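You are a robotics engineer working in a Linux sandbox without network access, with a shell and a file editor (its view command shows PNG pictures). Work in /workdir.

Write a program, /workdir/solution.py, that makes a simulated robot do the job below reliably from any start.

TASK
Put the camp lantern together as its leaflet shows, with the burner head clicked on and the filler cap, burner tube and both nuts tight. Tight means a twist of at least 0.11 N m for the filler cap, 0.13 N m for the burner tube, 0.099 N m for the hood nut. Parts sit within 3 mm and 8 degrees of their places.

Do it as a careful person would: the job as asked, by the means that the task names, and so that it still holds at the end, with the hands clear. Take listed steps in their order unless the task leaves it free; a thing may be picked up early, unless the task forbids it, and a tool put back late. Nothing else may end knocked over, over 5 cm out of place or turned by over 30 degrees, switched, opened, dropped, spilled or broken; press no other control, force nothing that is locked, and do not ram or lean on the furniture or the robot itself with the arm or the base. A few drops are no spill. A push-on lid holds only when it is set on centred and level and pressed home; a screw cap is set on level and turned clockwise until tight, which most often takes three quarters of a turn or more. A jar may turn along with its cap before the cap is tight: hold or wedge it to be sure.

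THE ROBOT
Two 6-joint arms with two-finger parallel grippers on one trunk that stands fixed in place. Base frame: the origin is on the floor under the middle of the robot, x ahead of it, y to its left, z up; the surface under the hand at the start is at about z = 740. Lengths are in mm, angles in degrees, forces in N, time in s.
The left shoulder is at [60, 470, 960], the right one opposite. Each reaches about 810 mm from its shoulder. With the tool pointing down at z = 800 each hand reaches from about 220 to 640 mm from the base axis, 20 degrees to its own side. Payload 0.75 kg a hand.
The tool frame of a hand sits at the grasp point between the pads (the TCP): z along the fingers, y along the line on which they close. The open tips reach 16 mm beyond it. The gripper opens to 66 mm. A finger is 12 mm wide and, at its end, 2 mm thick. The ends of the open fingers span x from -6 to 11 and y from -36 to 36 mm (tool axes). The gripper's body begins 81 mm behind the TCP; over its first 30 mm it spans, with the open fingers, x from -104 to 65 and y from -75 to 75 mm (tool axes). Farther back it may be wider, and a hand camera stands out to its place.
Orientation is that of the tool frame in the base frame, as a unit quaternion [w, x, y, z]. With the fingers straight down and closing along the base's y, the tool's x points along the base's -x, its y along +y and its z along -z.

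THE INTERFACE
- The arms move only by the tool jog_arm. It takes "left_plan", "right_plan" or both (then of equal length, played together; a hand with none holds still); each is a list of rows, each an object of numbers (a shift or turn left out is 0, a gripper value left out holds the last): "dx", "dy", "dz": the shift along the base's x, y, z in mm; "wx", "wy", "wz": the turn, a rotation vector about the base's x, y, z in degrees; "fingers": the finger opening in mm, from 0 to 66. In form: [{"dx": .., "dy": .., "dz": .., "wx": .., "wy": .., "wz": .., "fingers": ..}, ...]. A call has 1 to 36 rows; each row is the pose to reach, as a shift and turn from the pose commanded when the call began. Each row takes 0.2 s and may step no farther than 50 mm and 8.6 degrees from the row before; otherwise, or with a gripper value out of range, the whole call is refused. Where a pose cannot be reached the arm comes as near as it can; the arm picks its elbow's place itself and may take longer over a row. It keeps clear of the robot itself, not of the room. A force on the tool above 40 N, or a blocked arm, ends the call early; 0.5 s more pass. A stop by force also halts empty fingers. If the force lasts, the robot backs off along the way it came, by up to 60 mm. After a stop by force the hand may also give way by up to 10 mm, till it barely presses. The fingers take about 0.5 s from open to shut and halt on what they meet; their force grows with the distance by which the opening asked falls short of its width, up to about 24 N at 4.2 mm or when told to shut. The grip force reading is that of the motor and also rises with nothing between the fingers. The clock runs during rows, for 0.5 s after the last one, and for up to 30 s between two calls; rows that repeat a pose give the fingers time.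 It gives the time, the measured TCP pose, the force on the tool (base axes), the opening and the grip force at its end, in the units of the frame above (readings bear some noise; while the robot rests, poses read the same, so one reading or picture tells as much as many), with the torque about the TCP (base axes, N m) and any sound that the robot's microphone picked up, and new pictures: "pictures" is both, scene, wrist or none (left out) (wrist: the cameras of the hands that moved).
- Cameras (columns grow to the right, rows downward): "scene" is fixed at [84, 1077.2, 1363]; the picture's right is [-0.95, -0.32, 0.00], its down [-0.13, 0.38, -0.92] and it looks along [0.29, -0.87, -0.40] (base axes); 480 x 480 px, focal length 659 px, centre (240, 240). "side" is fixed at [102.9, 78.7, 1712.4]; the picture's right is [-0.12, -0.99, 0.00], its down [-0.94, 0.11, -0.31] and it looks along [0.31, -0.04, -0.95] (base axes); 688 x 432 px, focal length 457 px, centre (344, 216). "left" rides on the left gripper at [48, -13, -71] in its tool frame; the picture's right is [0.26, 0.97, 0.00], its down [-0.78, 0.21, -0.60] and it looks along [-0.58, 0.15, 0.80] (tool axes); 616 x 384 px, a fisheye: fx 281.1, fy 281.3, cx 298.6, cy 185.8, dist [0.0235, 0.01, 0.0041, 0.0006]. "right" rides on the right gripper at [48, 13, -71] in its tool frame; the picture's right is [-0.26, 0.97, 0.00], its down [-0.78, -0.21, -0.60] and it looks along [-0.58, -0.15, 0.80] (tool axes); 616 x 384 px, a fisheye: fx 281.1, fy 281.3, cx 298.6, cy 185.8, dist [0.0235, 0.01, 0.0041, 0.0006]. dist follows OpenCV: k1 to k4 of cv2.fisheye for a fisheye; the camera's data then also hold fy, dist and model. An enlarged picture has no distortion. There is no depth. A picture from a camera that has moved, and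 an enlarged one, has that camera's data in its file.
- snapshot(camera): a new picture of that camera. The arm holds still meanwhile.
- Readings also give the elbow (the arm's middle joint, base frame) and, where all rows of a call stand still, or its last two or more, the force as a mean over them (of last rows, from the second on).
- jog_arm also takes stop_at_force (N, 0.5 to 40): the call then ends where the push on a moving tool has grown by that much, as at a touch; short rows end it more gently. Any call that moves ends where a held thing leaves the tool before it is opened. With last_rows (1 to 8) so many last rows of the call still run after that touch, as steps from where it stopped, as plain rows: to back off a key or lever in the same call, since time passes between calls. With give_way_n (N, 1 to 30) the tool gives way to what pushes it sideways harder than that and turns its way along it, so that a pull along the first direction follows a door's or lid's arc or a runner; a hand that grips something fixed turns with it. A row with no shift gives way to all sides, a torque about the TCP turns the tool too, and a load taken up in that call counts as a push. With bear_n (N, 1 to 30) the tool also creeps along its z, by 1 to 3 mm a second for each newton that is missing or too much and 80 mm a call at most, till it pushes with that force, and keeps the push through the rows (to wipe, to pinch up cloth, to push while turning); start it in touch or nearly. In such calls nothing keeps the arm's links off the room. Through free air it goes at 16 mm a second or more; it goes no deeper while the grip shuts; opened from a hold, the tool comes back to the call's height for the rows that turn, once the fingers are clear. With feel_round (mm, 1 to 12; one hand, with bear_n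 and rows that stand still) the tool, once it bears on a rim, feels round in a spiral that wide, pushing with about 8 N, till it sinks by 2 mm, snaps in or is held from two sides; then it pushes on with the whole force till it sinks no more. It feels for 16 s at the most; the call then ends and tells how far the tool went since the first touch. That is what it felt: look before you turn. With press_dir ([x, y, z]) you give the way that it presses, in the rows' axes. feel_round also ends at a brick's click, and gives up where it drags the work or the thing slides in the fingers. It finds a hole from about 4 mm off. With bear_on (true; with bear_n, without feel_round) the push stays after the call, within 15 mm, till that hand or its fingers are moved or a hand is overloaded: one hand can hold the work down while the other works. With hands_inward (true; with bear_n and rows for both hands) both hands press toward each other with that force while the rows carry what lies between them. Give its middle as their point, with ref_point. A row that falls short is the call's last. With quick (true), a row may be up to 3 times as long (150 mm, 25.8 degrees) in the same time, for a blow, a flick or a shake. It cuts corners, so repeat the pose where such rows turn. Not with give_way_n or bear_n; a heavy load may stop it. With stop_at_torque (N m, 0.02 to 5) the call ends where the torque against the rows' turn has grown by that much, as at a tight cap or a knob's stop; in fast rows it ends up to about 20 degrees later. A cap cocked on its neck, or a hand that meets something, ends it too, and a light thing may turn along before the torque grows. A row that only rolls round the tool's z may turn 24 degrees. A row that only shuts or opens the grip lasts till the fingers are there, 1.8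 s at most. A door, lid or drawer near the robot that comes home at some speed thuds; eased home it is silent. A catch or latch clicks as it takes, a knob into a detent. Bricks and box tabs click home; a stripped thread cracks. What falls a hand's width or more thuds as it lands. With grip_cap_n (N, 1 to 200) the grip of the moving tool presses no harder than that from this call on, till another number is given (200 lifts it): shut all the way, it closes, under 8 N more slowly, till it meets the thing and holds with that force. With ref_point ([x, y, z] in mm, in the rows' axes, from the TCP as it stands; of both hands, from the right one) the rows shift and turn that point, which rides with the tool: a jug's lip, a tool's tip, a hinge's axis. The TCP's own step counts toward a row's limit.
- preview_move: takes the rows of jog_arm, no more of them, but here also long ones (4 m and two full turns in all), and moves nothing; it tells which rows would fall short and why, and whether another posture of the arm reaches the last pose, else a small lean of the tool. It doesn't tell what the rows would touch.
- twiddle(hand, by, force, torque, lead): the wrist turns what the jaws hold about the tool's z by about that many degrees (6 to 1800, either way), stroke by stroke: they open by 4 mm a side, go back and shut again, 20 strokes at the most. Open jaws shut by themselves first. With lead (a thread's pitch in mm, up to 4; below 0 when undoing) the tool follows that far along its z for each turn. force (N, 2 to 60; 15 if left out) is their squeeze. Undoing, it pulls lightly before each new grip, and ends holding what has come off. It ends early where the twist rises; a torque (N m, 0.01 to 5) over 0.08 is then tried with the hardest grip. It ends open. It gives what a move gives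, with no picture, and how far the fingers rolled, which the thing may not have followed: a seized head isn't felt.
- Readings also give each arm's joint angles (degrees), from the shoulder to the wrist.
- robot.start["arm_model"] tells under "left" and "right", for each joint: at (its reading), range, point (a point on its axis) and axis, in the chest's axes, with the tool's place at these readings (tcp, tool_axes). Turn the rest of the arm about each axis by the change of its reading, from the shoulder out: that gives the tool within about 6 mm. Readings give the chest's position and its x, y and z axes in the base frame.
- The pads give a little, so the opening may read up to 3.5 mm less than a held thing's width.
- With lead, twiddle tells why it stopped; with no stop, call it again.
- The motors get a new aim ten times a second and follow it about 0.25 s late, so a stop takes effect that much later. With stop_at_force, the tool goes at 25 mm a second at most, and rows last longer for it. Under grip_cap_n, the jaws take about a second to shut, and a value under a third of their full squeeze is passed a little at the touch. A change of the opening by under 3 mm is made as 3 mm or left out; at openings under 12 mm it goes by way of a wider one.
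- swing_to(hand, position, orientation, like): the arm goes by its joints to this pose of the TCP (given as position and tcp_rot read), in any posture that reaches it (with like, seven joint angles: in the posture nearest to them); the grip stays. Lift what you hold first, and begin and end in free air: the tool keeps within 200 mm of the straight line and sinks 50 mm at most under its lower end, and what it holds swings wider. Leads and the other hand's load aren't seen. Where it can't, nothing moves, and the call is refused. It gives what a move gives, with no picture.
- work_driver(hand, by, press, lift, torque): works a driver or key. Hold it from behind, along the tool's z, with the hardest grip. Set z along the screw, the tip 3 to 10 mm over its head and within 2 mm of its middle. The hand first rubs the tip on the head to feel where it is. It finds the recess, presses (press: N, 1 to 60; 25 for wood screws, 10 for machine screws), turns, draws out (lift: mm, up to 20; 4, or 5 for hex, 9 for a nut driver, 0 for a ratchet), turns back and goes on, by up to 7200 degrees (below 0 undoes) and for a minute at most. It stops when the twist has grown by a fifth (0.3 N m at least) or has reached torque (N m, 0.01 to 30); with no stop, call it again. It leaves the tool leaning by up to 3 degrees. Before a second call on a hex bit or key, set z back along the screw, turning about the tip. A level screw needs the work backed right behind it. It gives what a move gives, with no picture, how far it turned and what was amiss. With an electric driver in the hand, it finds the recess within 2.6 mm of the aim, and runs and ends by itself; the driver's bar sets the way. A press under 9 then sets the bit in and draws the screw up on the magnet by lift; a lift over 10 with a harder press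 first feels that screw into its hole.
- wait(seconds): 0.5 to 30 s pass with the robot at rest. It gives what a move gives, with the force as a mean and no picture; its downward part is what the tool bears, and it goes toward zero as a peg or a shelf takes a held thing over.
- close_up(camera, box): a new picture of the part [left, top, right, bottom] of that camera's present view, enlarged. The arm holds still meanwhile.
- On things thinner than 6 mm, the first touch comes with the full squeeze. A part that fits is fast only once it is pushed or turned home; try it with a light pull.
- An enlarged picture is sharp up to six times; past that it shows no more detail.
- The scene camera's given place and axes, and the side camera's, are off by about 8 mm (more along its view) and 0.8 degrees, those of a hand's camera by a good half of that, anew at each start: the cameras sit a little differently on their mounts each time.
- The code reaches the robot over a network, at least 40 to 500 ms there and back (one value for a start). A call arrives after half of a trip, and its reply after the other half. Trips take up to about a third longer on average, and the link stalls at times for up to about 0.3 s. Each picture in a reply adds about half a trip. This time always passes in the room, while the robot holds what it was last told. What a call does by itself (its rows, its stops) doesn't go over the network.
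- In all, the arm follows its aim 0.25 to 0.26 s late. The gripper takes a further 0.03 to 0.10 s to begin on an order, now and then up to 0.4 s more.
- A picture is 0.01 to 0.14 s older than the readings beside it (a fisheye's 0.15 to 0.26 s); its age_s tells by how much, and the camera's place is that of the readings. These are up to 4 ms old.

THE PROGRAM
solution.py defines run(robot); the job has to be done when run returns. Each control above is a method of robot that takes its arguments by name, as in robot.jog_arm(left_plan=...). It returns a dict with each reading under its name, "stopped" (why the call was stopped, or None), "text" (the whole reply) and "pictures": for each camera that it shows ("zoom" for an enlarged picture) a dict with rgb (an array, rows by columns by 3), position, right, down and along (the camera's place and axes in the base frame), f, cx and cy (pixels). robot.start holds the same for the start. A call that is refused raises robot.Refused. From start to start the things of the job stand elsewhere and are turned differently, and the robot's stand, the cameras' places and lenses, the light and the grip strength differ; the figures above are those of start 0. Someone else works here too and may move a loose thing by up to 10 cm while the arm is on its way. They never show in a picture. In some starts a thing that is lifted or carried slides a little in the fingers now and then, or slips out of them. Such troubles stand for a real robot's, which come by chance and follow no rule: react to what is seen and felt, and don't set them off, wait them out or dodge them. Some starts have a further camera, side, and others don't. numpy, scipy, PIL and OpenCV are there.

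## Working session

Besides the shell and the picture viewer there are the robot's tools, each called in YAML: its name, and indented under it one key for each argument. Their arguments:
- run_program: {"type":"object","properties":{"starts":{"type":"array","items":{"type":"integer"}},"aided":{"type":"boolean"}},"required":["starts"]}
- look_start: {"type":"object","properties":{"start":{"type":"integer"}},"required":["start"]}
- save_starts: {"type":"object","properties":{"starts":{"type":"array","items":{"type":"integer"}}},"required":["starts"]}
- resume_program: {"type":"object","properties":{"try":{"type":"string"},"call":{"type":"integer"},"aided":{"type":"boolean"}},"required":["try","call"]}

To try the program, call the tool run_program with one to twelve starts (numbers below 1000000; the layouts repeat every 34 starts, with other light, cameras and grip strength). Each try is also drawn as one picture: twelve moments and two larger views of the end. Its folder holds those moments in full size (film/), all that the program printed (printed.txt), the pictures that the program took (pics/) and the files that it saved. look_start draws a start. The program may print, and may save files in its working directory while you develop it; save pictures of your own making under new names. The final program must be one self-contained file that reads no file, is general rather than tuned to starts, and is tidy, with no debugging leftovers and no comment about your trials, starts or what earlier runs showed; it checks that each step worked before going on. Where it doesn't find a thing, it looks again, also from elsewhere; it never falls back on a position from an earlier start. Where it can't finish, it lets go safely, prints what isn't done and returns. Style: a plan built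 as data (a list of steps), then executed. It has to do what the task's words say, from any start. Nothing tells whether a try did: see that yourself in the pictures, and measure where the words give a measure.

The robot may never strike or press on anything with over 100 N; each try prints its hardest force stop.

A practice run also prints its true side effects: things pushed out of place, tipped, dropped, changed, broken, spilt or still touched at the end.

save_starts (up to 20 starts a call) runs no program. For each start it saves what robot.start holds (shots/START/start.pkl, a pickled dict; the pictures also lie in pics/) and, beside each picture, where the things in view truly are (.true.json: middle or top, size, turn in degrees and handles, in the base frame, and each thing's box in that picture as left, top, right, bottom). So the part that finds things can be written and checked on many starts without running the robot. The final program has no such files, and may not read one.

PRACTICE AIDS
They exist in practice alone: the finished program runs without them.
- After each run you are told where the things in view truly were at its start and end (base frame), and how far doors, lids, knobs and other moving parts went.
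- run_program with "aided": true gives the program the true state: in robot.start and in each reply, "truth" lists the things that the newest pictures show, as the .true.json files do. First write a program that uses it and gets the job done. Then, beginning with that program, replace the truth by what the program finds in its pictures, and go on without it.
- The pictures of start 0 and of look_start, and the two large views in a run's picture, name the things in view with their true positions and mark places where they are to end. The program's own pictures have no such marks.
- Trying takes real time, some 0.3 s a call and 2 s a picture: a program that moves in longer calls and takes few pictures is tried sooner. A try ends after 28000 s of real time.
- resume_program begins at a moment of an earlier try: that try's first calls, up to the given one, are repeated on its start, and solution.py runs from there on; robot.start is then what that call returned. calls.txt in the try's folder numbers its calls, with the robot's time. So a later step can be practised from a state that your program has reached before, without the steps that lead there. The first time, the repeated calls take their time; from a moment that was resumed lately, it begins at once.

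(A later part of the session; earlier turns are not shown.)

```bash
cd /workdir; mkdir -p dev; cat > dev/ls.py <<'E'
import json,glob,pickle,numpy as np
for s in range(34):
    d=pickle.load(open(f'shots/{s}/start.pkl','rb'))
    T={}
    for f in glob.glob(f'shots/{s}/pics/*.true.json'):
        for t in json.load(open(f))['things']:
            T[(t['name'],tuple(t['centre']))]=t
    print(s,list(d['pictures']),d['left_position'],d['right_position'],d['chest position'], d['pictures']['scene']['position'], d['pictures'].get('side',{}).get('position'))
    print('   ',' | '.join(f"{t['name'].split()[-1]} {int(t['centre'][0])},{int(t['centre'][1])},{int(t['foot_top_z'][0])} y{int(t['yaw'])}" for k,t in sorted(T.items())))
E
python3 dev/ls.py
```

```text
0 ['scene', 'right', 'left', 'side'] [321.8, 149.3, 1054.2] [275.1, -90.6, 1085.9] [-0.1, 0.1, 960.0] [  84.  1077.2 1363. ] [ 102.9   78.7 1712.4]
    head 414,44,767 y-85 | tube 338,38,767 y-85 | block 371,99,740 y-85 | cap 333,96,767 y-85 | globe 542,-259,740 y-75 | mantle 624,165,740 y-100 | nut 404,160,767 y-85 | nut 409,102,767 y-85 | frame 396,-55,740 y-89 | hood 575,-118,740 y-76 | tank 523,50,740 y-90 | plunger 328,154,745 y-85 | collar 589,296,740 y-55
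1 ['scene', 'right', 'left', 'side'] [361.2, 210.4, 1047.1] [340.7, -97.5, 1047.6] [-0.1, -0.0, 959.9] [ 185.7  762.5 1100.2] [ 271.6 -147.4 1740.7]
    head 416,113,767 y-123 | tube 352,154,767 y-123 | block 415,183,740 y-123 | cap 383,203,767 y-123 | globe 596,-284,740 y-98 | mantle 558,97,740 y-71 | nut 447,162,767 y-123 | nut 478,211,767 y-123 | frame 461,-133,740 y-63 | hood 589,-169,740 y-103 | tank 523,0,740 y-90 | plunger 414,252,745 y-123 | collar 618,252,740 y-97
2 ['scene', 'right', 'left', 'side'] [445.6, 340.4, 1002.6] [341.9, -92.0, 1029.9] [0.1, 0.1, 960.1] [ -56.1 1082.9 1201. ] [ 258.1  -52.9 1729.3]
    head 595,200,767 y-79 | tube 520,186,767 y-79 | block 547,250,740 y-79 | cap 510,243,767 y-79 | plate 510,-388,752 y-76 | globe 440,-189,740 y-115 | mantle 656,146,740 y-84 | nut 574,314,767 y-79 | nut 584,257,767 y-79 | frame 419,-30,740 y-108 | hood 564,-106,740 y-74 | tank 573,50,740 y-90 | plunger 499,300,745 y-79 | collar 699,298,740 y-90
3 ['scene', 'right', 'left', 'side'] [334.8, 252.1, 1073.6] [348.2, -61.1, 973.1] [0.1, -0.1, 960.2] [ 227.2  769.4 1191.8] [ 228.3 -186.2 1686.8]
    head 562,206,767 y-60 | tube 496,167,767 y-60 | block 500,236,740 y-60 | cap 467,217,767 y-60 | plate 510,-388,752 y-76 | globe 513,-224,740 y-97 | mantle 693,127,740 y-94 | nut 503,306,767 y-60 | nut 533,256,767 y-60 | frame 475,-75,740 y-93 | hood 659,-143,740 y-78 | tank 573,50,740 y-90 | plunger 438,267,745 y-60 | collar 688,239,740 y-102
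4 ['scene', 'right', 'left', 'side'] [330.2, 256.9, 1081.9] [335.0, -114.6, 1050.5] [0.0, -0.0, 960.1] [  79.4  724.  1224.4] [ 254.9  203.8 1740.7]
    head 550,142,767 y-87 | tube 475,137,767 y-87 | block 509,197,740 y-87 | cap 471,195,767 y-87 | globe 470,-167,740 y-124 | mantle 639,89,740 y-65 | nut 543,257,767 y-87 | nut 547,199,767 y-87 | frame 376,-31,740 y-89 | hood 600,-214,740 y-108 | tank 523,0,740 y-90 | plunger 468,253,745 y-87 | collar 647,252,740 y-99
5 ['scene', 'right', 'left', 'side'] [261.5, 125.6, 1072.7] [280.6, -72.7, 1051.7] [-0.0, 0.1, 959.9] [ -20.4 1044.2 1396.4] [ 285.9  283.4 1746.1]
    head 403,80,767 y-75 | tube 330,60,767 y-75 | block 351,126,740 y-75 | cap 315,116,767 y-75 | globe 487,-188,740 y-115 | mantle 527,123,740 y-97 | nut 373,192,767 y-75 | nut 388,136,767 y-75 | frame 354,-78,740 y-65 | hood 612,-207,740 y-109 | tank 523,0,740 y-90 | plunger 300,172,745 y-75 | collar 536,215,740 y-100
6 ['scene', 'right', 'left', 'side'] [316.8, 159.5, 1045.5] [343.4, -86.1, 1036.4] [0.1, -0.0, 960.0] [  62.8  809.6 1171.7] [ 217.6 -211.  1726.4]
    head 378,99,767 y-95 | tube 303,106,767 y-95 | block 345,160,740 y-95 | cap 307,163,767 y-95 | plate 460,-388,752 y-76 | globe 451,-211,740 y-91 | mantle 579,192,740 y-129 | nut 383,157,767 y-95 | nut 388,215,767 y-95 | frame 443,-105,740 y-88 | hood 593,-134,740 y-65 | tank 523,50,740 y-90 | plunger 312,221,745 y-95 | collar 587,315,740 y-120
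7 ['scene', 'right', 'left', 'side'] [368.5, 198.6, 1032.4] [334.0, -117.7, 1047.8] [0.1, -0.1, 960.1] [5.0000e-01 1.0485e+03 1.1511e+03] [ 302.9   63.5 1760.2]
    head 552,134,767 y-75 | tube 479,114,767 y-75 | block 501,180,740 y-75 | cap 464,170,767 y-75 | plate 460,-438,752 y-76 | globe 521,-296,740 y-100 | mantle 619,40,740 y-70 | nut 523,246,767 y-75 | nut 538,190,767 y-75 | frame 470,-151,740 y-96 | hood 612,-182,740 y-88 | tank 523,0,740 y-90 | plunger 449,226,745 y-75 | collar 638,187,740 y-109
8 ['scene', 'right', 'left', 'side'] [346.3, 235.7, 1088.5] [347.2, -65.8, 973.8] [0.2, -0.0, 960.0] [  64.1  774.9 1195.1] [ 173.5  -95.5 1718. ]
    head 442,169,767 y-106 | tube 369,190,767 y-106 | block 422,235,740 y-106 | cap 386,246,767 y-106 | plate 460,-388,752 y-76 | globe 502,-97,740 y-59 | mantle 543,140,740 y-64 | nut 458,224,767 y-106 | nut 475,280,767 y-106 | frame 364,-49,740 y-106 | hood 615,-130,740 y-102 | tank 523,50,740 y-90 | plunger 402,301,745 y-106 | collar 687,277,740 y-65
9 ['scene', 'right', 'left', 'side'] [367.1, 201.1, 1021.8] [277.6, -82.3, 1054.8] [0.0, 0.2, 960.0] [ -36.5 1101.  1156.2] [ 293.5 -214.5 1724.4]
    head 462,163,767 y-91 | tube 386,164,767 y-91 | block 425,221,740 y-91 | cap 387,222,767 y-91 | globe 462,-222,740 y-80 | mantle 572,169,740 y-120 | nut 463,221,767 y-91 | nut 463,279,767 y-91 | frame 465,-99,740 y-88 | hood 633,-164,740 y-85 | tank 523,50,740 y-90 | plunger 387,280,745 y-91 | collar 563,283,740 y-79
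10 ['scene', 'right', 'left', 'side'] [303.8, 182.8, 1099.6] [346.7, -69.7, 1017.6] [-0.0, 0.1, 960.0] [   6.   714.  1109.9] [ 363.7  -23.1 1761.5]
    head 538,211,767 y-58 | tube 473,171,767 y-58 | block 474,240,740 y-58 | cap 442,220,767 y-58 | plate 510,-388,752 y-76 | globe 508,-213,740 y-101 | mantle 678,219,740 y-101 | nut 476,310,767 y-58 | nut 507,261,767 y-58 | frame 503,-103,740 y-112 | hood 653,-164,740 y-80 | tank 573,50,740 y-90 | plunger 411,269,745 y-58 | collar 707,288,740 y-82
11 ['scene', 'right', 'left', 'side'] [355.8, 220.7, 1052.3] [341.1, -95.8, 1007.8] [-0.1, 0.3, 960.0] [ 214.7  787.3 1178.6] [ 343.8 -246.6 1709.4]
    head 462,161,767 y-110 | tube 390,187,767 y-110 | block 446,229,740 y-110 | cap 410,242,767 y-110 | plate 510,-388,752 y-76 | globe 504,-222,740 y-103 | mantle 578,224,740 y-86 | nut 482,216,767 y-110 | nut 501,270,767 y-110 | frame 502,-90,740 y-67 | hood 632,-134,740 y-103 | tank 573,50,740 y-90 | plunger 430,296,745 y-110 | collar 659,289,740 y-88
12 ['scene', 'right', 'left', 'side'] [372.6, 294.5, 1073.9] [350.8, -47.2, 1010.2] [0.1, -0.2, 959.9] [ 349.9  849.2 1049.4] [ 284.5    2.5 1722.8]
    head 565,172,767 y-97 | tube 490,182,767 y-97 | block 535,234,740 y-97 | cap 497,239,767 y-97 | globe 444,-176,740 y-71 | mantle 690,108,740 y-75 | nut 572,230,767 y-97 | nut 580,287,767 y-97 | frame 547,-97,740 y-83 | hood 682,-143,740 y-88 | tank 573,50,740 y-90 | plunger 505,297,745 y-97 | collar 674,284,740 y-74
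13 ['scene', 'right', 'left', 'side'] [419.3, 285.7, 1011.3] [346.8, -72.0, 1027.4] [0.1, -0.1, 960.0] [ 347.1  856.3 1089.1] [ 268.4 -193.1 1722.1]
    head 513,187,767 y-81 | tube 438,175,767 y-81 | block 467,238,740 y-81 | cap 429,232,767 y-81 | plate 510,-388,752 y-76 | globe 495,-209,740 y-101 | mantle 689,156,740 y-101 | nut 495,301,767 y-81 | nut 504,244,767 y-81 | frame 460,-84,740 y-88 | hood 622,-153,740 y-136 | tank 573,50,740 y-90 | plunger 420,289,745 y-81 | collar 594,286,740 y-89
14 ['scene', 'right', 'left', 'side'] [301.9, 185.3, 1103.1] [333.2, -119.1, 997.1] [-0.1, -0.1, 960.0] [ 207.6  754.3 1139.5] [ 281.2 -155.7 1730.4]
    head 454,128,767 y-100 | tube 379,141,767 y-100 | block 427,192,740 y-100 | cap 389,198,767 y-100 | plate 460,-438,752 y-76 | globe 506,-261,740 y-96 | mantle 641,58,740 y-118 | nut 464,185,767 y-100 | nut 474,242,767 y-100 | frame 388,-80,740 y-105 | hood 597,-151,740 y-102 | tank 523,0,740 y-90 | plunger 400,255,745 y-100 | collar 601,236,740 y-72
15 ['scene', 'right', 'left', 'side'] [321.4, 149.2, 1025.6] [339.9, -99.2, 1033.1] [-0.1, -0.0, 960.0] [ -44.3 1013.8 1288.4] [ 368.5  248.3 1733.8]
    head 459,135,767 y-80 | tube 384,122,767 y-80 | block 411,185,740 y-80 | cap 374,179,767 y-80 | globe 586,-302,740 y-97 | mantle 660,49,740 y-104 | nut 439,249,767 y-80 | nut 449,192,767 y-80 | frame 397,-134,740 y-68 | hood 544,-180,740 y-82 | tank 523,0,740 y-90 | plunger 364,236,745 y-80 | collar 556,171,740 y-111
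16 ['scene', 'right', 'left', 'side'] [475.8, 342.6, 1000.0] [333.5, -118.7, 1001.1] [0.2, 0.1, 960.0] [-251.8  986.8 1330.8] [ 238.7  290.3 1745.6]
    head 506,131,767 y-85 | tube 431,124,767 y-85 | block 463,186,740 y-85 | cap 425,182,767 y-85 | plate 460,-438,752 y-76 | globe 454,-205,740 y-119 | mantle 587,175,740 y-79 | nut 495,247,767 y-85 | nut 501,189,767 y-85 | frame 360,-82,740 y-50 | hood 588,-207,740 y-85 | tank 523,0,740 y-90 | plunger 420,240,745 y-85 | collar 601,252,740 y-98
17 ['scene', 'right', 'left', 'side'] [411.6, 321.8, 1047.6] [343.6, -85.4, 974.6] [-0.0, 0.0, 960.1] [ 351.1  814.5 1160.3] [ 225.2   93.7 1730.2]
    head 525,154,767 y-77 | tube 450,137,767 y-77 | block 475,202,740 y-77 | cap 438,194,767 y-77 | plate 460,-438,752 y-76 | globe 479,-242,740 y-87 | mantle 630,56,740 y-62 | nut 499,267,767 y-77 | nut 512,210,767 y-77 | frame 390,-27,740 y-82 | hood 609,-130,740 y-95 | tank 523,0,740 y-90 | plunger 425,250,745 y-77 | collar 684,218,740 y-105
18 ['scene', 'right', 'left', 'side'] [357.0, 217.8, 1051.3] [343.8, -82.9, 1042.8] [0.0, 0.0, 960.0] [ 175.6  805.8 1073.7] [ 257.4 -187.4 1729.7]
    head 437,115,767 y-99 | tube 362,127,767 y-99 | block 408,179,740 y-99 | cap 371,185,767 y-99 | globe 624,-249,740 y-64 | mantle 691,158,740 y-60 | nut 446,172,767 y-99 | nut 455,230,767 y-99 | frame 441,-91,740 y-103 | hood 590,-97,740 y-64 | tank 573,50,740 y-90 | plunger 380,242,745 y-99 | collar 581,289,740 y-67
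19 ['scene', 'right', 'left', 'side'] [311.4, 168.7, 1050.7] [275.8, -88.9, 1073.8] [-0.0, 0.1, 960.0] [ 181.5  794.4 1180.3] [ 278.3 -198.8 1755.9]
    head 451,81,767 y-89 | tube 375,80,767 y-89 | block 411,138,740 y-89 | cap 373,138,767 y-89 | globe 556,-136,740 y-111 | mantle 640,172,740 y-56 | nut 448,197,767 y-89 | nut 449,139,767 y-89 | frame 411,-118,740 y-62 | hood 665,-200,740 y-101 | tank 573,0,740 y-90 | plunger 372,196,745 y-89 | collar 588,244,740 y-84
20 ['scene', 'right', 'left', 'side'] [301.7, 186.2, 1078.6] [345.9, -74.7, 1028.0] [0.1, 0.1, 960.1] [ 169.9  754.  1158. ] [ 155.4  -93.2 1711.1]
    head 495,150,767 y-63 | tube 427,115,767 y-63 | block 434,184,740 y-63 | cap 401,166,767 y-63 | globe 502,-227,740 y-70 | mantle 619,122,740 y-71 | nut 441,253,767 y-63 | nut 468,201,767 y-63 | frame 338,-15,740 y-97 | hood 611,-157,740 y-96 | tank 523,0,740 y-90 | plunger 374,218,745 y-63 | collar 613,192,740 y-84
21 ['scene', 'right', 'left', 'side'] [374.8, 276.8, 1040.6] [285.8, -50.2, 1048.8] [-0.0, -0.0, 960.0] [ 170.3  753.5 1086.9] [ 336.7  -76.9 1730.1]
    head 583,178,767 y-92 | tube 507,181,767 y-92 | block 547,237,740 y-92 | cap 509,239,767 y-92 | globe 596,-250,740 y-91 | mantle 666,184,740 y-110 | nut 585,236,767 y-92 | nut 587,294,767 y-92 | frame 440,-88,740 y-111 | hood 614,-104,740 y-73 | tank 573,50,740 y-90 | plunger 511,297,745 y-92 | collar 711,246,740 y-87
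22 ['scene', 'right', 'left', 'side'] [296.9, 193.6, 1092.0] [349.5, -55.4, 973.9] [-0.1, -0.0, 959.9] [ -66.6 1018.9 1386.9] [ 286.1 -248.5 1684.4]
    head 484,190,767 y-89 | tube 408,188,767 y-89 | block 445,247,740 y-89 | cap 407,246,767 y-89 | plate 460,-388,752 y-76 | globe 496,-169,740 y-108 | mantle 560,218,740 y-87 | nut 482,306,767 y-89 | nut 483,248,767 y-89 | frame 366,-59,740 y-75 | hood 611,-110,740 y-83 | tank 523,50,740 y-90 | plunger 406,304,745 y-89 | collar 628,247,740 y-96
23 ['scene', 'right', 'left', 'side'] [371.9, 192.4, 1033.8] [267.4, -112.9, 1079.0] [-0.1, -0.1, 959.9] [ 145.1  686.9 1159.3] [ 388.4  -48.7 1751.3]
    head 560,112,767 y-89 | tube 484,110,767 y-89 | block 521,169,740 y-89 | cap 483,168,767 y-89 | globe 591,-295,740 y-62 | mantle 668,116,740 y-68 | nut 558,228,767 y-89 | nut 559,170,767 y-89 | frame 480,-137,740 y-71 | hood 621,-148,740 y-96 | tank 523,0,740 y-90 | plunger 482,226,745 y-89 | collar 668,239,740 y-80
24 ['scene', 'right', 'left', 'side'] [265.4, 118.0, 1083.7] [332.4, -121.5, 1046.4] [-0.1, 0.0, 960.1] [ 115.  1117.3 1400. ] [ 630.5  -25.8 1757.4]
    head 386,75,767 y-85 | tube 310,68,767 y-85 | block 343,129,740 y-85 | cap 305,126,767 y-85 | plate 460,-388,752 y-76 | globe 530,-259,740 y-103 | mantle 525,194,740 y-102 | nut 375,191,767 y-85 | nut 381,133,767 y-85 | frame 418,-111,740 y-103 | hood 555,-116,740 y-84 | tank 523,50,740 y-90 | plunger 300,184,745 y-85 | collar 503,320,740 y-74
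25 ['scene', 'right', 'left', 'side'] [370.4, 194.5, 1017.1] [338.0, -106.3, 1028.6] [-0.1, -0.2, 960.1] [  73.2  818.  1092.2] [ 267.2 -246.4 1743.6]
    head 442,110,767 y-86 | tube 366,104,767 y-86 | block 399,165,740 y-86 | cap 361,162,767 y-86 | plate 510,-388,752 y-76 | globe 470,-214,740 y-68 | mantle 620,186,740 y-97 | nut 433,225,767 y-86 | nut 437,167,767 y-86 | frame 440,-76,740 y-93 | hood 661,-150,740 y-112 | tank 573,50,740 y-90 | plunger 357,220,745 y-86 | collar 653,301,740 y-104
26 ['scene', 'right', 'left', 'side'] [337.2, 107.7, 1000.1] [262.3, -125.1, 1079.6] [0.2, 0.1, 959.9] [  58.8 -779.8 1253. ] [ 229.1 -153.9 1761.1]
    head 411,40,767 y-88 | tube 335,38,767 y-88 | block 371,97,740 y-88 | cap 333,95,767 y-88 | globe 510,-303,740 y-60 | mantle 552,190,740 y-100 | nut 406,156,767 y-88 | nut 409,98,767 y-88 | frame 464,-145,740 y-69 | hood 604,-133,740 y-89 | tank 523,0,740 y-90 | plunger 330,153,745 y-88 | collar 549,122,740 y-107
27 ['scene', 'right', 'left', 'side'] [334.7, 251.0, 1090.0] [351.7, -42.0, 1023.0] [-0.1, 0.1, 960.0] [ 128.7  845.  1109. ] [  89.5 -268.5 2060.5]
    head 422,164,767 y-92 | tube 346,167,767 y-92 | block 386,223,740 y-92 | cap 348,225,767 y-92 | globe 465,-203,740 y-100 | mantle 607,153,740 y-103 | nut 424,222,767 y-92 | nut 426,280,767 y-92 | frame 417,-82,740 y-101 | hood 581,-180,740 y-118 | tank 523,50,740 y-90 | plunger 350,282,745 y-92 | collar 585,303,740 y-111
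28 ['scene', 'right', 'left', 'side'] [451.9, 317.2, 1009.5] [351.6, -38.8, 973.6] [0.0, 0.0, 959.9] [ 358.7  892.4 1134.5] [ 395.2    7.7 1768.5]
    head 530,217,767 y-91 | tube 454,219,767 y-91 | block 493,276,740 y-91 | cap 455,277,767 y-91 | plate 560,-338,752 y-76 | globe 489,-161,740 y-108 | mantle 591,217,740 y-68 | nut 531,275,767 y-91 | nut 532,333,767 y-91 | frame 450,2,740 y-79 | hood 608,-88,740 y-133 | tank 623,100,740 y-90 | plunger 456,335,745 y-91 | collar 682,329,740 y-124
29 ['scene', 'right', 'left', 'side'] [297.8, 191.5, 1092.4] [343.8, -85.8, 1020.1] [-0.1, 0.1, 960.0] [ 183.5  826.9 1083. ] [ 337.   320.6 1717.1]
    head 516,189,767 y-72 | tube 444,165,767 y-72 | block 462,232,740 y-72 | cap 425,220,767 y-72 | plate 510,-388,752 y-76 | globe 469,-194,740 y-70 | mantle 636,151,740 y-97 | nut 479,299,767 y-72 | nut 498,244,767 y-72 | frame 509,-90,740 y-75 | hood 663,-115,740 y-104 | tank 573,50,740 y-90 | plunger 407,276,745 y-72 | collar 710,292,740 y-70
30 ['scene', 'right', 'left', 'side'] [306.3, 178.8, 1092.4] [328.2, -133.8, 1059.8] [-0.1, -0.3, 959.9] [  86.3 1103.  1159.3] [ 230.9 -116.1 1763.6]
    head 475,125,767 y-77 | tube 401,108,767 y-77 | block 425,173,740 y-77 | cap 388,165,767 y-77 | globe 576,-306,740 y-96 | mantle 541,135,740 y-104 | nut 449,238,767 y-77 | nut 462,182,767 y-77 | frame 485,-119,740 y-95 | hood 610,-132,740 y-90 | tank 523,0,740 y-90 | plunger 375,221,745 y-77 | collar 604,237,740 y-116
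31 ['scene', 'right', 'left', 'side'] [388.0, 155.3, 974.6] [342.3, -89.3, 974.2] [0.1, 0.0, 960.1] [ 104.3 -727.9 1252. ] [ 315.1 -234.3 1747.4]
    head 434,64,767 y-98 | tube 359,74,767 y-98 | block 404,126,740 y-98 | cap 367,132,767 y-98 | plate 510,-438,752 y-76 | globe 553,-248,740 y-63 | mantle 599,97,740 y-106 | nut 442,121,767 y-98 | nut 450,179,767 y-98 | frame 398,-96,740 y-85 | hood 666,-152,740 y-89 | tank 573,0,740 y-90 | plunger 375,189,745 y-98 | collar 701,228,740 y-62
32 ['scene', 'right', 'left', 'side'] [374.0, 306.9, 1036.2] [289.6, -15.9, 1039.1] [-0.1, -0.1, 960.0] [  42.9  747.5 1052.9] [ 250.8  -65.9 1703.1]
    head 558,208,767 y-88 | tube 482,206,767 y-88 | block 518,265,740 y-88 | cap 480,264,767 y-88 | globe 428,-153,740 y-126 | mantle 644,166,740 y-128 | nut 555,324,767 y-88 | nut 556,266,767 y-88 | frame 439,-11,740 y-96 | hood 594,-84,740 y-69 | tank 573,50,740 y-90 | plunger 479,322,745 y-88 | collar 698,268,740 y-81
33 ['scene', 'right', 'left', 'side'] [341.7, 241.6, 1086.1] [332.3, -121.7, 1024.9] [0.1, 0.1, 960.0] [ -23.3  979.5 1322.3] [ 184.   -88.1 1717.9]
    head 556,137,767 y-80 | tube 481,123,767 y-80 | block 508,187,740 y-80 | cap 471,181,767 y-80 | globe 529,-281,740 y-70 | mantle 697,116,740 y-76 | nut 536,251,767 y-80 | nut 546,194,767 y-80 | frame 391,-11,740 y-77 | hood 640,-225,740 y-100 | tank 573,0,740 y-90 | plunger 461,238,745 y-80 | collar 669,189,740 y-118
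```

```bash
cd /workdir; cat > solution.py <<'E'
import numpy as np
from PIL import Image
from scipy.spatial.transform import Rotation as Rot
def R_of(q): return Rot.from_quat([q[1],q[2],q[3],q[0]])
def run(robot):
    r=robot.close_up(camera="side", box=[200,0,430,130])
    print(r['text']); print({k:v for k,v in r['pictures']['zoom'].items() if k!='rgb'}, r['pictures']['zoom']['rgb'].shape)
    r=robot.close_up(camera="scene", box=[0,130,160,360])
    # move left to look at leaflet
    n=12
    rows=[dict(dx=200*(i+1)/n, dy=20*(i+1)/n, dz=-20*(i+1)/n, wy=-70*(i+1)/n) for i in range(n)]
    print(robot.preview_move(left_plan=rows)['text'])
    r=robot.jog_arm(left_plan=rows,pictures='both')
    print(r['text'])
    print(r.keys())
    r=robot.close_up(camera="left", box=[200,50,400,250])
    print({k:v for k,v in r['pictures']['zoom'].items() if k!='rgb'}, r['pictures']['zoom']['rgb'].shape)
E
```

```text
(no output)
```

run_program:
  starts: [0]
  aided: true

```text
start 0: the program ran to its end; ended at 6 s after 5 calls; force stops 0; side effects: none; picture: runs/003_start0/film.png
truly, at the start (base frame, mm): pump plunger middle [328.0, 154.0, 770.0], turned -85.0 degrees; slotted collar middle [589.0, 296.0, 754.0], turned -55.0 degrees; lantern frame middle [396.0, -55.0, 782.0], turned -89.0 degrees; hard mantle middle [624.0, 165.0, 754.0], turned -100.0 degrees; glass globe middle [542.0, -259.0, 774.0], turned -75.0 degrees; lantern hood middle [575.0, -118.0, 748.0], turned -76.0 degrees; filler cap middle [333.0, 96.0, 774.0], turned -85.0 degrees; burner tube middle [338.0, 38.0, 781.0], turned -85.0 degrees; burner head middle [414.0, 44.0, 774.0], turned -85.0 degrees; hood nut middle [404.0, 160.0, 777.0], turned -85.0 degrees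; hood nut middle [409.0, 102.0, 777.0], turned -85.0 degrees; drilled parts block middle [371.0, 99.0, 757.0], turned -85.0 degrees; lantern tank middle [523.0, 50.0, 789.0], turned -90.0 degrees
truly, at the end (base frame, mm): pump plunger middle [328.0, 154.0, 770.0], turned -85.0 degrees; slotted collar middle [589.0, 296.0, 754.0], turned -55.0 degrees; lantern frame middle [396.0, -55.0, 782.0], turned -89.0 degrees; hard mantle middle [624.0, 165.0, 754.0], turned -100.0 degrees; glass globe middle [542.0, -259.0, 774.0], turned -75.0 degrees; lantern hood middle [575.0, -118.0, 748.0], turned -76.0 degrees; filler cap middle [333.0, 96.0, 774.0], turned -85.0 degrees; burner tube middle [338.0, 38.0, 781.0], turned -85.0 degrees; burner head middle [414.0, 44.0, 774.0], turned -85.0 degrees; hood nut middle [404.0, 160.0, 777.0], turned -85.0 degrees; hood nut middle [409.0, 102.0, 777.0], turned -85.0 degrees; lantern tank middle [523.0, 50.0, 789.0], turned -90.0 degrees; drilled parts block middle [371.0, 99.0, 757.0], turned -85.0 degrees; lantern leaflet middle [793.0, 55.0, 873.0], turned -89.0 degrees
2.99 times; it has an f, cx and cy of its own
{'position': array([ 102.9,   78.7, 1712.4]), 'right': array([-0.1159, -0.9933,  0.    ]), 'down': array([-0.9429,  0.1101, -0.3144]), 'along': array([ 0.3123, -0.0365, -0.9493]), 'f': 1368.1, 'cx': 430.7, 'cy': 646.1, 'age_s': 0.07} (432, 688, 3)
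every row is in reach
time: 4.9
left_position: [520.1, 169.9, 1038.3]
left_tcp_rot: [0.57, 0.0, 0.822, -0.003]
left_contact_force: [0.8, -1.6, 3.1]
left_torque: [0.02, -0.01, 0.17]
left_finger_gap: 65.9
left_grip_force: 0.1
left_joint angles: [47.6, 14.6, 0.0, 100.5, -85.9, 43.6, 105.4]
left_elbow: [150.0, 372.1, 1235.0]
right_position: [275.0, -90.8, 1085.6]
right_tcp_rot: [-0.004, -0.001, 1.0, -0.005]
right_contact_force: [1.0, 2.7, 1.5]
right_torque: [-0.13, 0.03, -0.02]
right_finger_gap: 65.9
right_grip_force: 0.1
right_joint angles: [60.4, 16.8, 0.0, 62.6, 0.1, 101.4, 60.3]
right_elbow: [131.0, -345.0, 1229.7]
left joints allow a turn about the tool's z of: [280.0, -70.0]
chest position: [-0.1, 0.1, 960.0]
chest axes: [[1.0, 0.0, 0.0], [0.0, 1.0, 0.0], [0.0, 0.0, 1.0]]
dict_keys(['stopped', 'text', 'time', 'left_position', 'left_tcp_rot', 'left_contact_force', 'left_torque', 'left_finger_gap', 'left_grip_force', 'left_joint angles', 'left_elbow', 'right_position', 'right_tcp_rot', 'right_contact_force', 'right_torque', 'right_finger_gap', 'right_grip_force', 'right_joint angles', 'right_elbow', "left joints allow a turn about the tool's z of", 'chest position', 'chest axes', 'truth', 'pictures'])
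{'position': array([ 436.9,  157. , 1017.4]), 'right': array([-0.0828,  0.9671, -0.2407]), 'down': array([-0.287 ,  0.2081,  0.9351]), 'along': array([0.9544, 0.1466, 0.2603]), 'f': 769.0, 'cx': 303.2, 'cy': 424.1, 'age_s': 0.232} (616, 616, 3)
```

```bash
cd /workdir; ls -R runs/003_start0; cat runs/003_start0/calls.txt
```

```text
runs/003_start0:
calls.txt
film
film.png
pics
printed.txt
solution.py

runs/003_start0/film:
00_0s.png
01_0s.png
02_0s.png
03_5s.png
04_5s.png
05_5s.png
06_5s.png
07_5s.png
08_5s.png
09_6s.png
10_6s.png
11_6s.png

runs/003_start0/pics:
000_left.json
000_left.png
000_right.json
000_right.png
000_scene.json
000_scene.png
000_side.json
000_side.png
001_zoom.json
001_zoom.png
002_zoom.json
002_zoom.png
004_left.json
004_left.png
004_scene.json
004_scene.png
005_zoom.json
005_zoom.png
1 0.2 s close_up
2 0.9 s close_up
3 1.5 s preview_move
4 4.9 s jog_arm
5 5.7 s close_up
```

View /workdir/runs/003_start0/film.png

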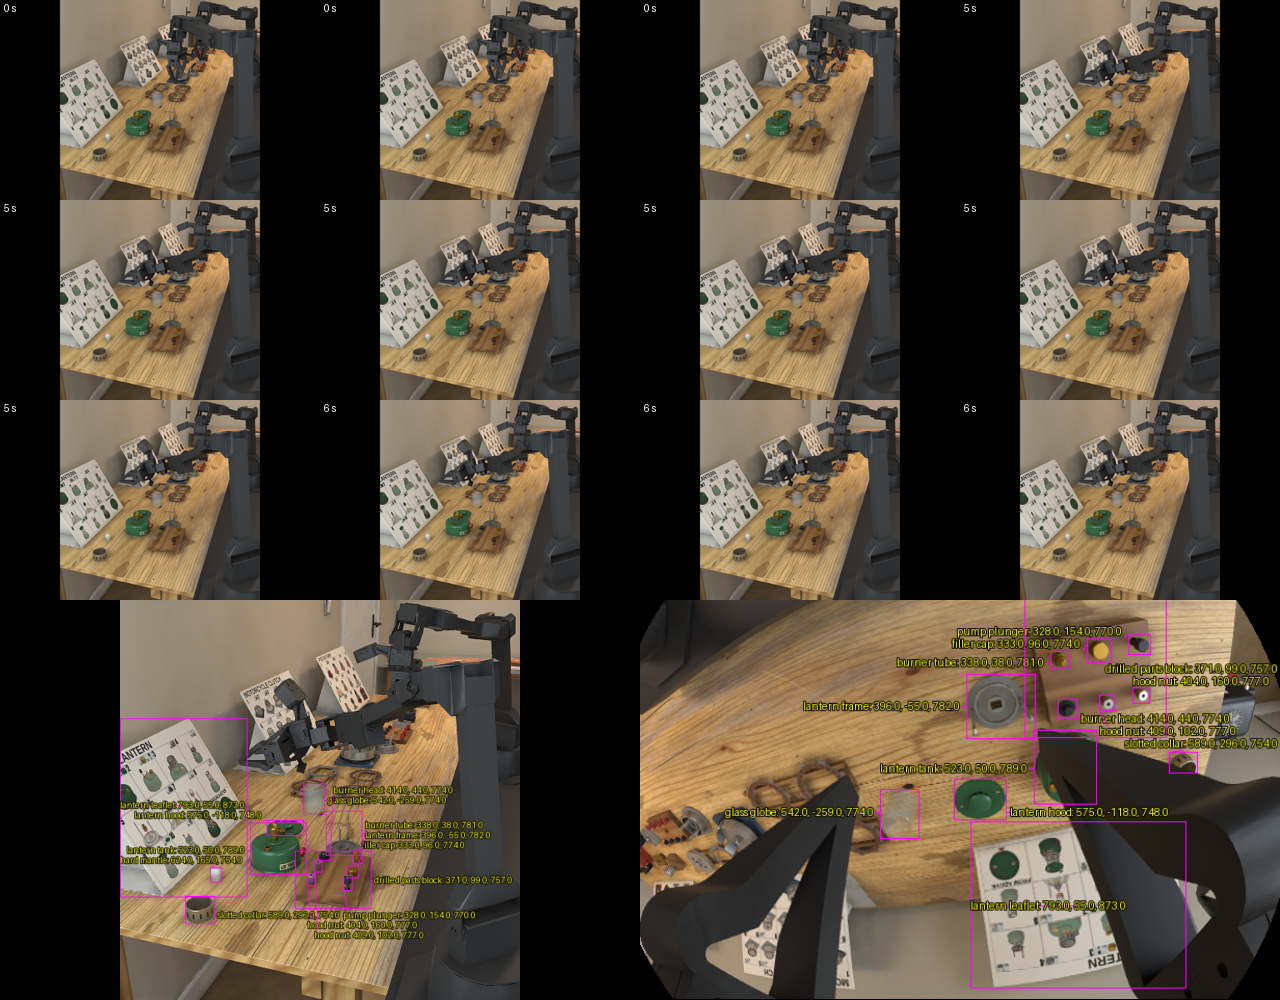

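View /workdir/runs/003_start0/pics/001_zoom.png

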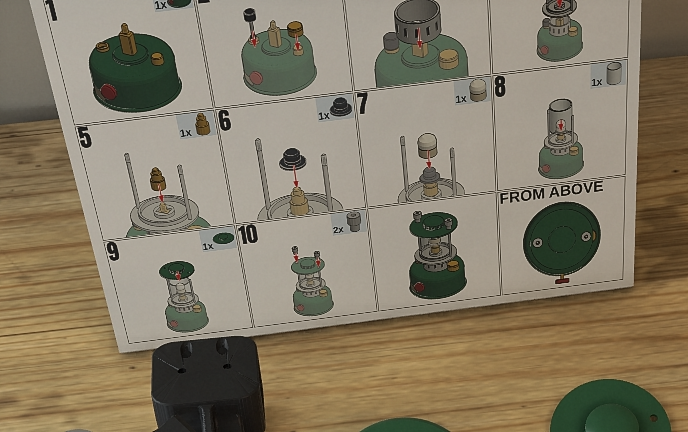

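View /workdir/runs/003_start0/pics/004_left.png

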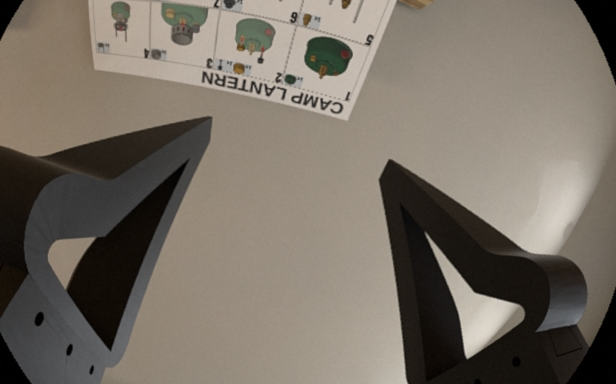

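```bash
cd /workdir; cat > dev/base.py <<'E'
import numpy as np, cv2
from PIL import Image
from scipy.spatial.transform import Rotation as Rot
def R_of(q): return Rot.from_quat([q[1],q[2],q[3],q[0]])
DOWN=Rot.from_matrix(np.diag([-1.,1,-1]))
def ori(yaw=0,pitch=0):
    return Rot.from_euler('z',yaw,degrees=True)*Rot.from_euler('y',-pitch,degrees=True)*DOWN
class B:
    def __init__(s,robot):
        s.r=robot; s.last=robot.start
        s.cmd={h:(np.array(robot.start[h+'_position'],float),R_of(robot.start[h+'_tcp_rot'])) for h in('left','right')}
    def go(s,h,p,R=None,step=30,ang=8,fingers=None,hold=0,**kw):
        p0,R0=s.cmd[h]; p=np.array(p,float); R=R0 if R is None else R
        w=(R*R0.inv()).as_rotvec(degrees=True); d=p-p0
        n=max(1,int(np.ceil(max(np.linalg.norm(d)/step,np.linalg.norm(w)/ang))))
        if n+hold>36:
            s.go(h,p0+d/2,Rot.from_rotvec(w/2,degrees=True)*R0,step,ang,fingers)
            return s.go(h,p,R,step,ang,fingers,hold,**kw)
        rows=[]
        for i in range(n+hold):
            t=min(1,(i+1)/n)
            row=dict(zip(('dx','dy','dz','wx','wy','wz'),map(float,[*(d*t),*(w*t)])))
            if fingers is not None: row['fingers']=fingers
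            rows.append(row)
        s.last=s.r.jog_arm(**{h+'_plan':rows},**kw)
        s.cmd[h]=(p,R)
        L=s.last
        print(h,'cmd',p.round(1),'err',(np.array(L[h+'_position'])-p).round(1),(R_of(L[h+'_tcp_rot'])*R.inv()).as_rotvec(degrees=True).round(1),'F',L[h+'_contact_force'],L['stopped'], L[h+'_joint angles'])
        return s.last
E
cat dev/base.py > solution.py; cat >> solution.py <<'E'
def run(robot):
    b=B(robot)
    for y in (160,60,-20):
        for z in (1000,930):
            b.go('left',[640,y,z],ori(0,35),pictures='wrist')
            robot.close_up(camera='left',box=[160,0,460,187])
E
```

```text
(no output)
```

run_program:
  starts: [0]
  aided: true

```text
start 0: the program ran to its end; ended at 16 s after 12 calls; force stops 0; side effects: none; picture: runs/004_start0/film.png
truly, at the start (base frame, mm): pump plunger middle [328.0, 154.0, 770.0], turned -85.0 degrees; slotted collar middle [589.0, 296.0, 754.0], turned -55.0 degrees; lantern frame middle [396.0, -55.0, 782.0], turned -89.0 degrees; hard mantle middle [624.0, 165.0, 754.0], turned -100.0 degrees; glass globe middle [542.0, -259.0, 774.0], turned -75.0 degrees; lantern hood middle [575.0, -118.0, 748.0], turned -76.0 degrees; filler cap middle [333.0, 96.0, 774.0], turned -85.0 degrees; burner tube middle [338.0, 38.0, 781.0], turned -85.0 degrees; burner head middle [414.0, 44.0, 774.0], turned -85.0 degrees; hood nut middle [404.0, 160.0, 777.0], turned -85.0 degrees; hood nut middle [409.0, 102.0, 777.0], turned -85.0 degrees; drilled parts block middle [371.0, 99.0, 757.0], turned -85.0 degrees; lantern tank middle [523.0, 50.0, 789.0], turned -90.0 degrees
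truly, at the end (base frame, mm): pump plunger middle [328.0, 154.0, 770.0], turned -85.0 degrees; slotted collar middle [589.0, 296.0, 754.0], turned -55.0 degrees; lantern frame middle [396.0, -55.0, 782.0], turned -89.0 degrees; hard mantle middle [624.0, 165.0, 754.0], turned -100.0 degrees; glass globe middle [542.0, -259.0, 774.0], turned -75.0 degrees; lantern hood middle [575.0, -118.0, 748.0], turned -76.0 degrees; filler cap middle [333.0, 96.0, 774.0], turned -85.0 degrees; burner tube middle [338.0, 38.0, 781.0], turned -85.0 degrees; burner head middle [414.0, 44.0, 774.0], turned -85.0 degrees; hood nut middle [404.0, 160.0, 777.0], turned -85.0 degrees; hood nut middle [409.0, 102.0, 777.0], turned -85.0 degrees; lantern tank middle [523.0, 50.0, 789.0], turned -90.0 degrees; lantern leaflet middle [793.0, 55.0, 873.0], turned -89.0 degrees; drilled parts block middle [371.0, 99.0, 757.0], turned -85.0 degrees
left cmd [ 640.  160. 1000.] err [-3.2  1.1 -4.7] [-0.4  0.7 -0.7] F [-11.4, 7.2, -2.3] None [33.4, 46.5, 0.0, 36.4, -18.8, 68.3, 35.2]
left cmd [640. 160. 930.] err [-2.2  1.1 -5.8] [-0.2  0.7 -0.8] F [5.4, -3.7, 2.6] None [33.4, 46.7, 0.0, 49.7, -21.4, 55.6, 40.5]
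left cmd [ 640.   60. 1000.] err [ -3.   54.8 -41.5] [-0.3  0.3 -0.6] F [-5.8, 4.4, -0.7] None [37.3, 60.6, 0.0, 16.4, -20.5, 74.9, 37.2]
left cmd [640.  60. 930.] err [ -6.9  56.4 -59.4] [ 0.6  1.8 -0.5] F [11.7, -8.4, -1.0] None [37.4, 57.7, 0.0, 38.6, -23.1, 58.6, 44.3]
left cmd [ 640.  -20. 1000.] err [ -4.6 114.2 -92.2] [-0.   0.3 -0.6] F [-3.5, 2.9, 0.0] None [39.0, 65.1, 0.0, 17.2, -21.9, 70.6, 40.7]
left cmd [640. -20. 930.] err [ -5.3 113.3 -96.4] [-0.   0.7 -0.6] F [5.5, -3.5, 2.4] None [39.1, 65.1, 0.0, 31.4, -24.3, 57.9, 46.8]
```

```bash
cd /workdir; cat > dev/mont.py <<'E'
import sys
from PIL import Image, ImageDraw
def mont(files,out,cols=2,rot=False,scale=1.0,label=True):
    ims=[Image.open(f).convert('RGB') for f in files]
    if rot: ims=[i.rotate(180) for i in ims]
    if scale!=1: ims=[i.resize((int(i.width*scale),int(i.height*scale)),Image.LANCZOS) for i in ims]
    w=max(i.width for i in ims);h=max(i.height for i in ims)
    rows=(len(ims)+cols-1)//cols
    M=Image.new('RGB',(w*cols,h*rows))
    for k,i in enumerate(ims):
        if label: ImageDraw.Draw(i).text((3,3),files[k].split('/')[-1],fill=(255,255,0))
        M.paste(i,((k%cols)*w,(k//cols)*h))
    M.save(out)
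if __name__=='__main__':
    import argparse
    a=argparse.ArgumentParser();a.add_argument('f',nargs='+');a.add_argument('-c',type=int,default=2);a.add_argument('-r',action='store_true');a.add_argument('-s',type=float,default=1);a.add_argument('-o',default='/workdir/dev/m.png')
    a=a.parse_args(); mont(a.f,a.o,a.c,a.r,a.s)
E
python3 dev/mont.py -r runs/004_start0/pics/*zoom.png
```

```text
(no output)
```

View /workdir/dev/m.png

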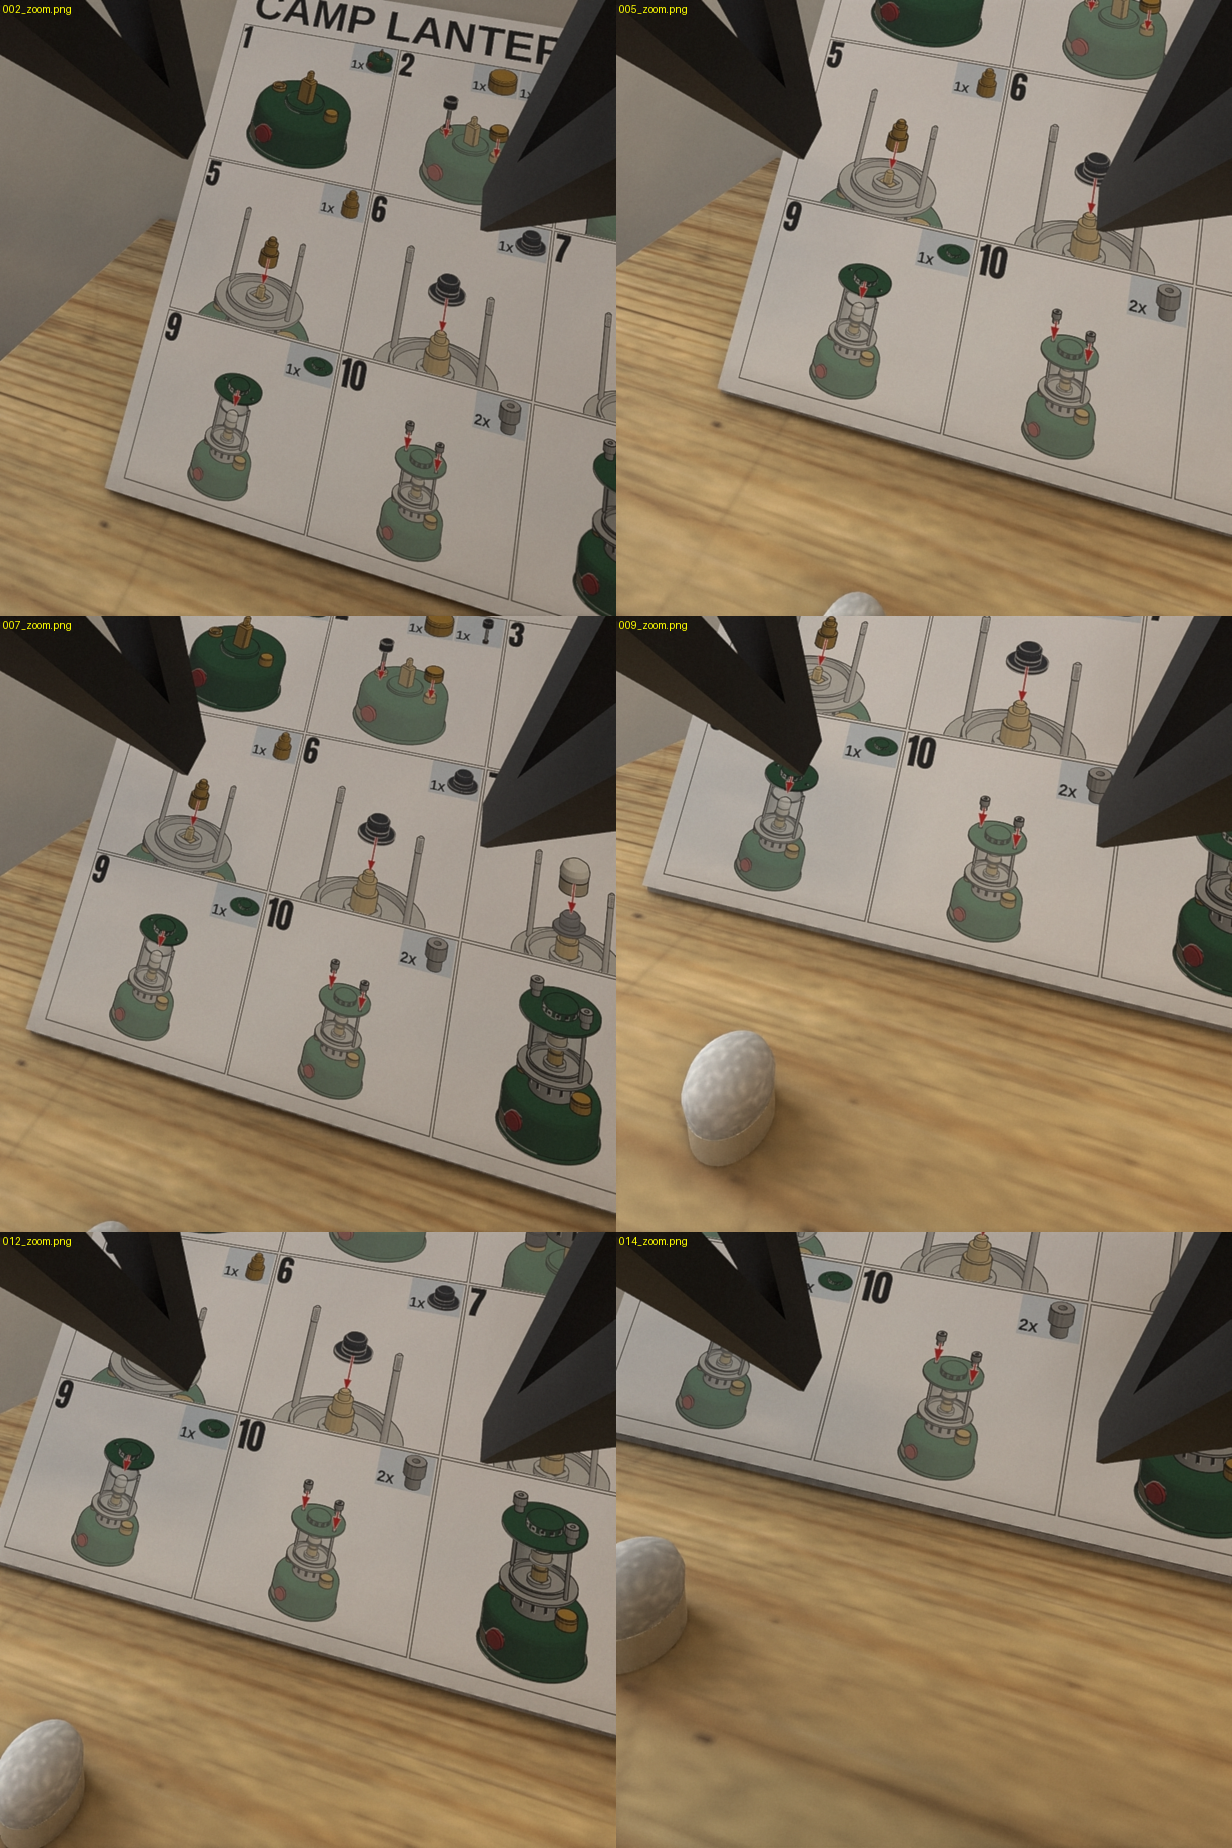

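```bash
cd /workdir; cat >> dev/base.py <<'E'
def project(pic,P):
    d=np.asarray(P,float)-pic['position']
    x,y,z=d@pic['right'],d@pic['down'],d@pic['along']
    if pic.get('model')=='fisheye':
        r=np.hypot(x,y);th=np.arctan2(r,z);k=pic['dist']
        td=th*(1+k[0]*th**2+k[1]*th**4+k[2]*th**6+k[3]*th**8)
        return np.stack([pic['cx']+pic['f']*td*x/r,pic['cy']+pic['fy']*td*y/r],-1)
    return np.stack([pic['cx']+pic['f']*x/z,pic['cy']+pic['f']*y/z],-1)
def zoom(robot,h,pic,P,size):
    u=project(pic,P); d=np.linalg.norm(np.array(P)-pic['position']); w=max(52,281*size/d/2)
    box=[max(0,u[0]-w),max(0,u[1]-w),min(616,u[0]+w),min(384,u[1]+w)]
    return robot.close_up(camera=h,box=[int(x) for x in box])
E
cat dev/base.py > solution.py; cat >> solution.py <<'E'
def run(robot):
    b=B(robot)
    r=b.go('right',[600,-90,1020],ori(20,38),pictures='wrist')
    for P in ([810,-50,920],[780,-50,850],[810,40,920]):
        zoom(robot,'right',r['pictures']['right'],P,200)
    r=b.go('right',[400,-200,1020],ori(0,0))
    r=b.go('left',[490,80,900],ori(-20,15),pictures='wrist')
    zoom(robot,'left',r['pictures']['left'],[523,50,800],170)
    r=b.go('left',[470,90,850],ori(-40,50),pictures='wrist')
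    zoom(robot,'left',r['pictures']['left'],[523,50,800],170)
    r=b.go('left',[440,100,870],ori(0,0),pictures='wrist')
    zoom(robot,'left',r['pictures']['left'],[414,44,774],50)
    zoom(robot,'left',r['pictures']['left'],[409,102,777],50)
    r=b.go('left',[370,100,870],ori(0,0),pictures='wrist')
    zoom(robot,'left',r['pictures']['left'],[338,38,781],50)
    zoom(robot,'left',r['pictures']['left'],[333,96,774],50)
    zoom(robot,'left',r['pictures']['left'],[328,154,780],50)
    r=b.go('left',[570,260,850],ori(0,10),pictures='wrist')
    zoom(robot,'left',r['pictures']['left'],[589,296,754],90)
    zoom(robot,'left',r['pictures']['left'],[624,165,754],50)
    r=b.go('left',[400,260,1000],ori(0,0))
    r=b.go('right',[390,-90,900],ori(20,10),pictures='wrist')
    zoom(robot,'right',r['pictures']['right'],[396,-55,780],130)
    r=b.go('right',[540,-150,860],ori(20,20),pictures='wrist')
    zoom(robot,'right',r['pictures']['right'],[575,-118,748],130)
    r=b.go('right',[500,-270,860],ori(20,20),pictures='wrist')
    zoom(robot,'right',r['pictures']['right'],[542,-259,774],130)
E
```

```text
(no output)
```

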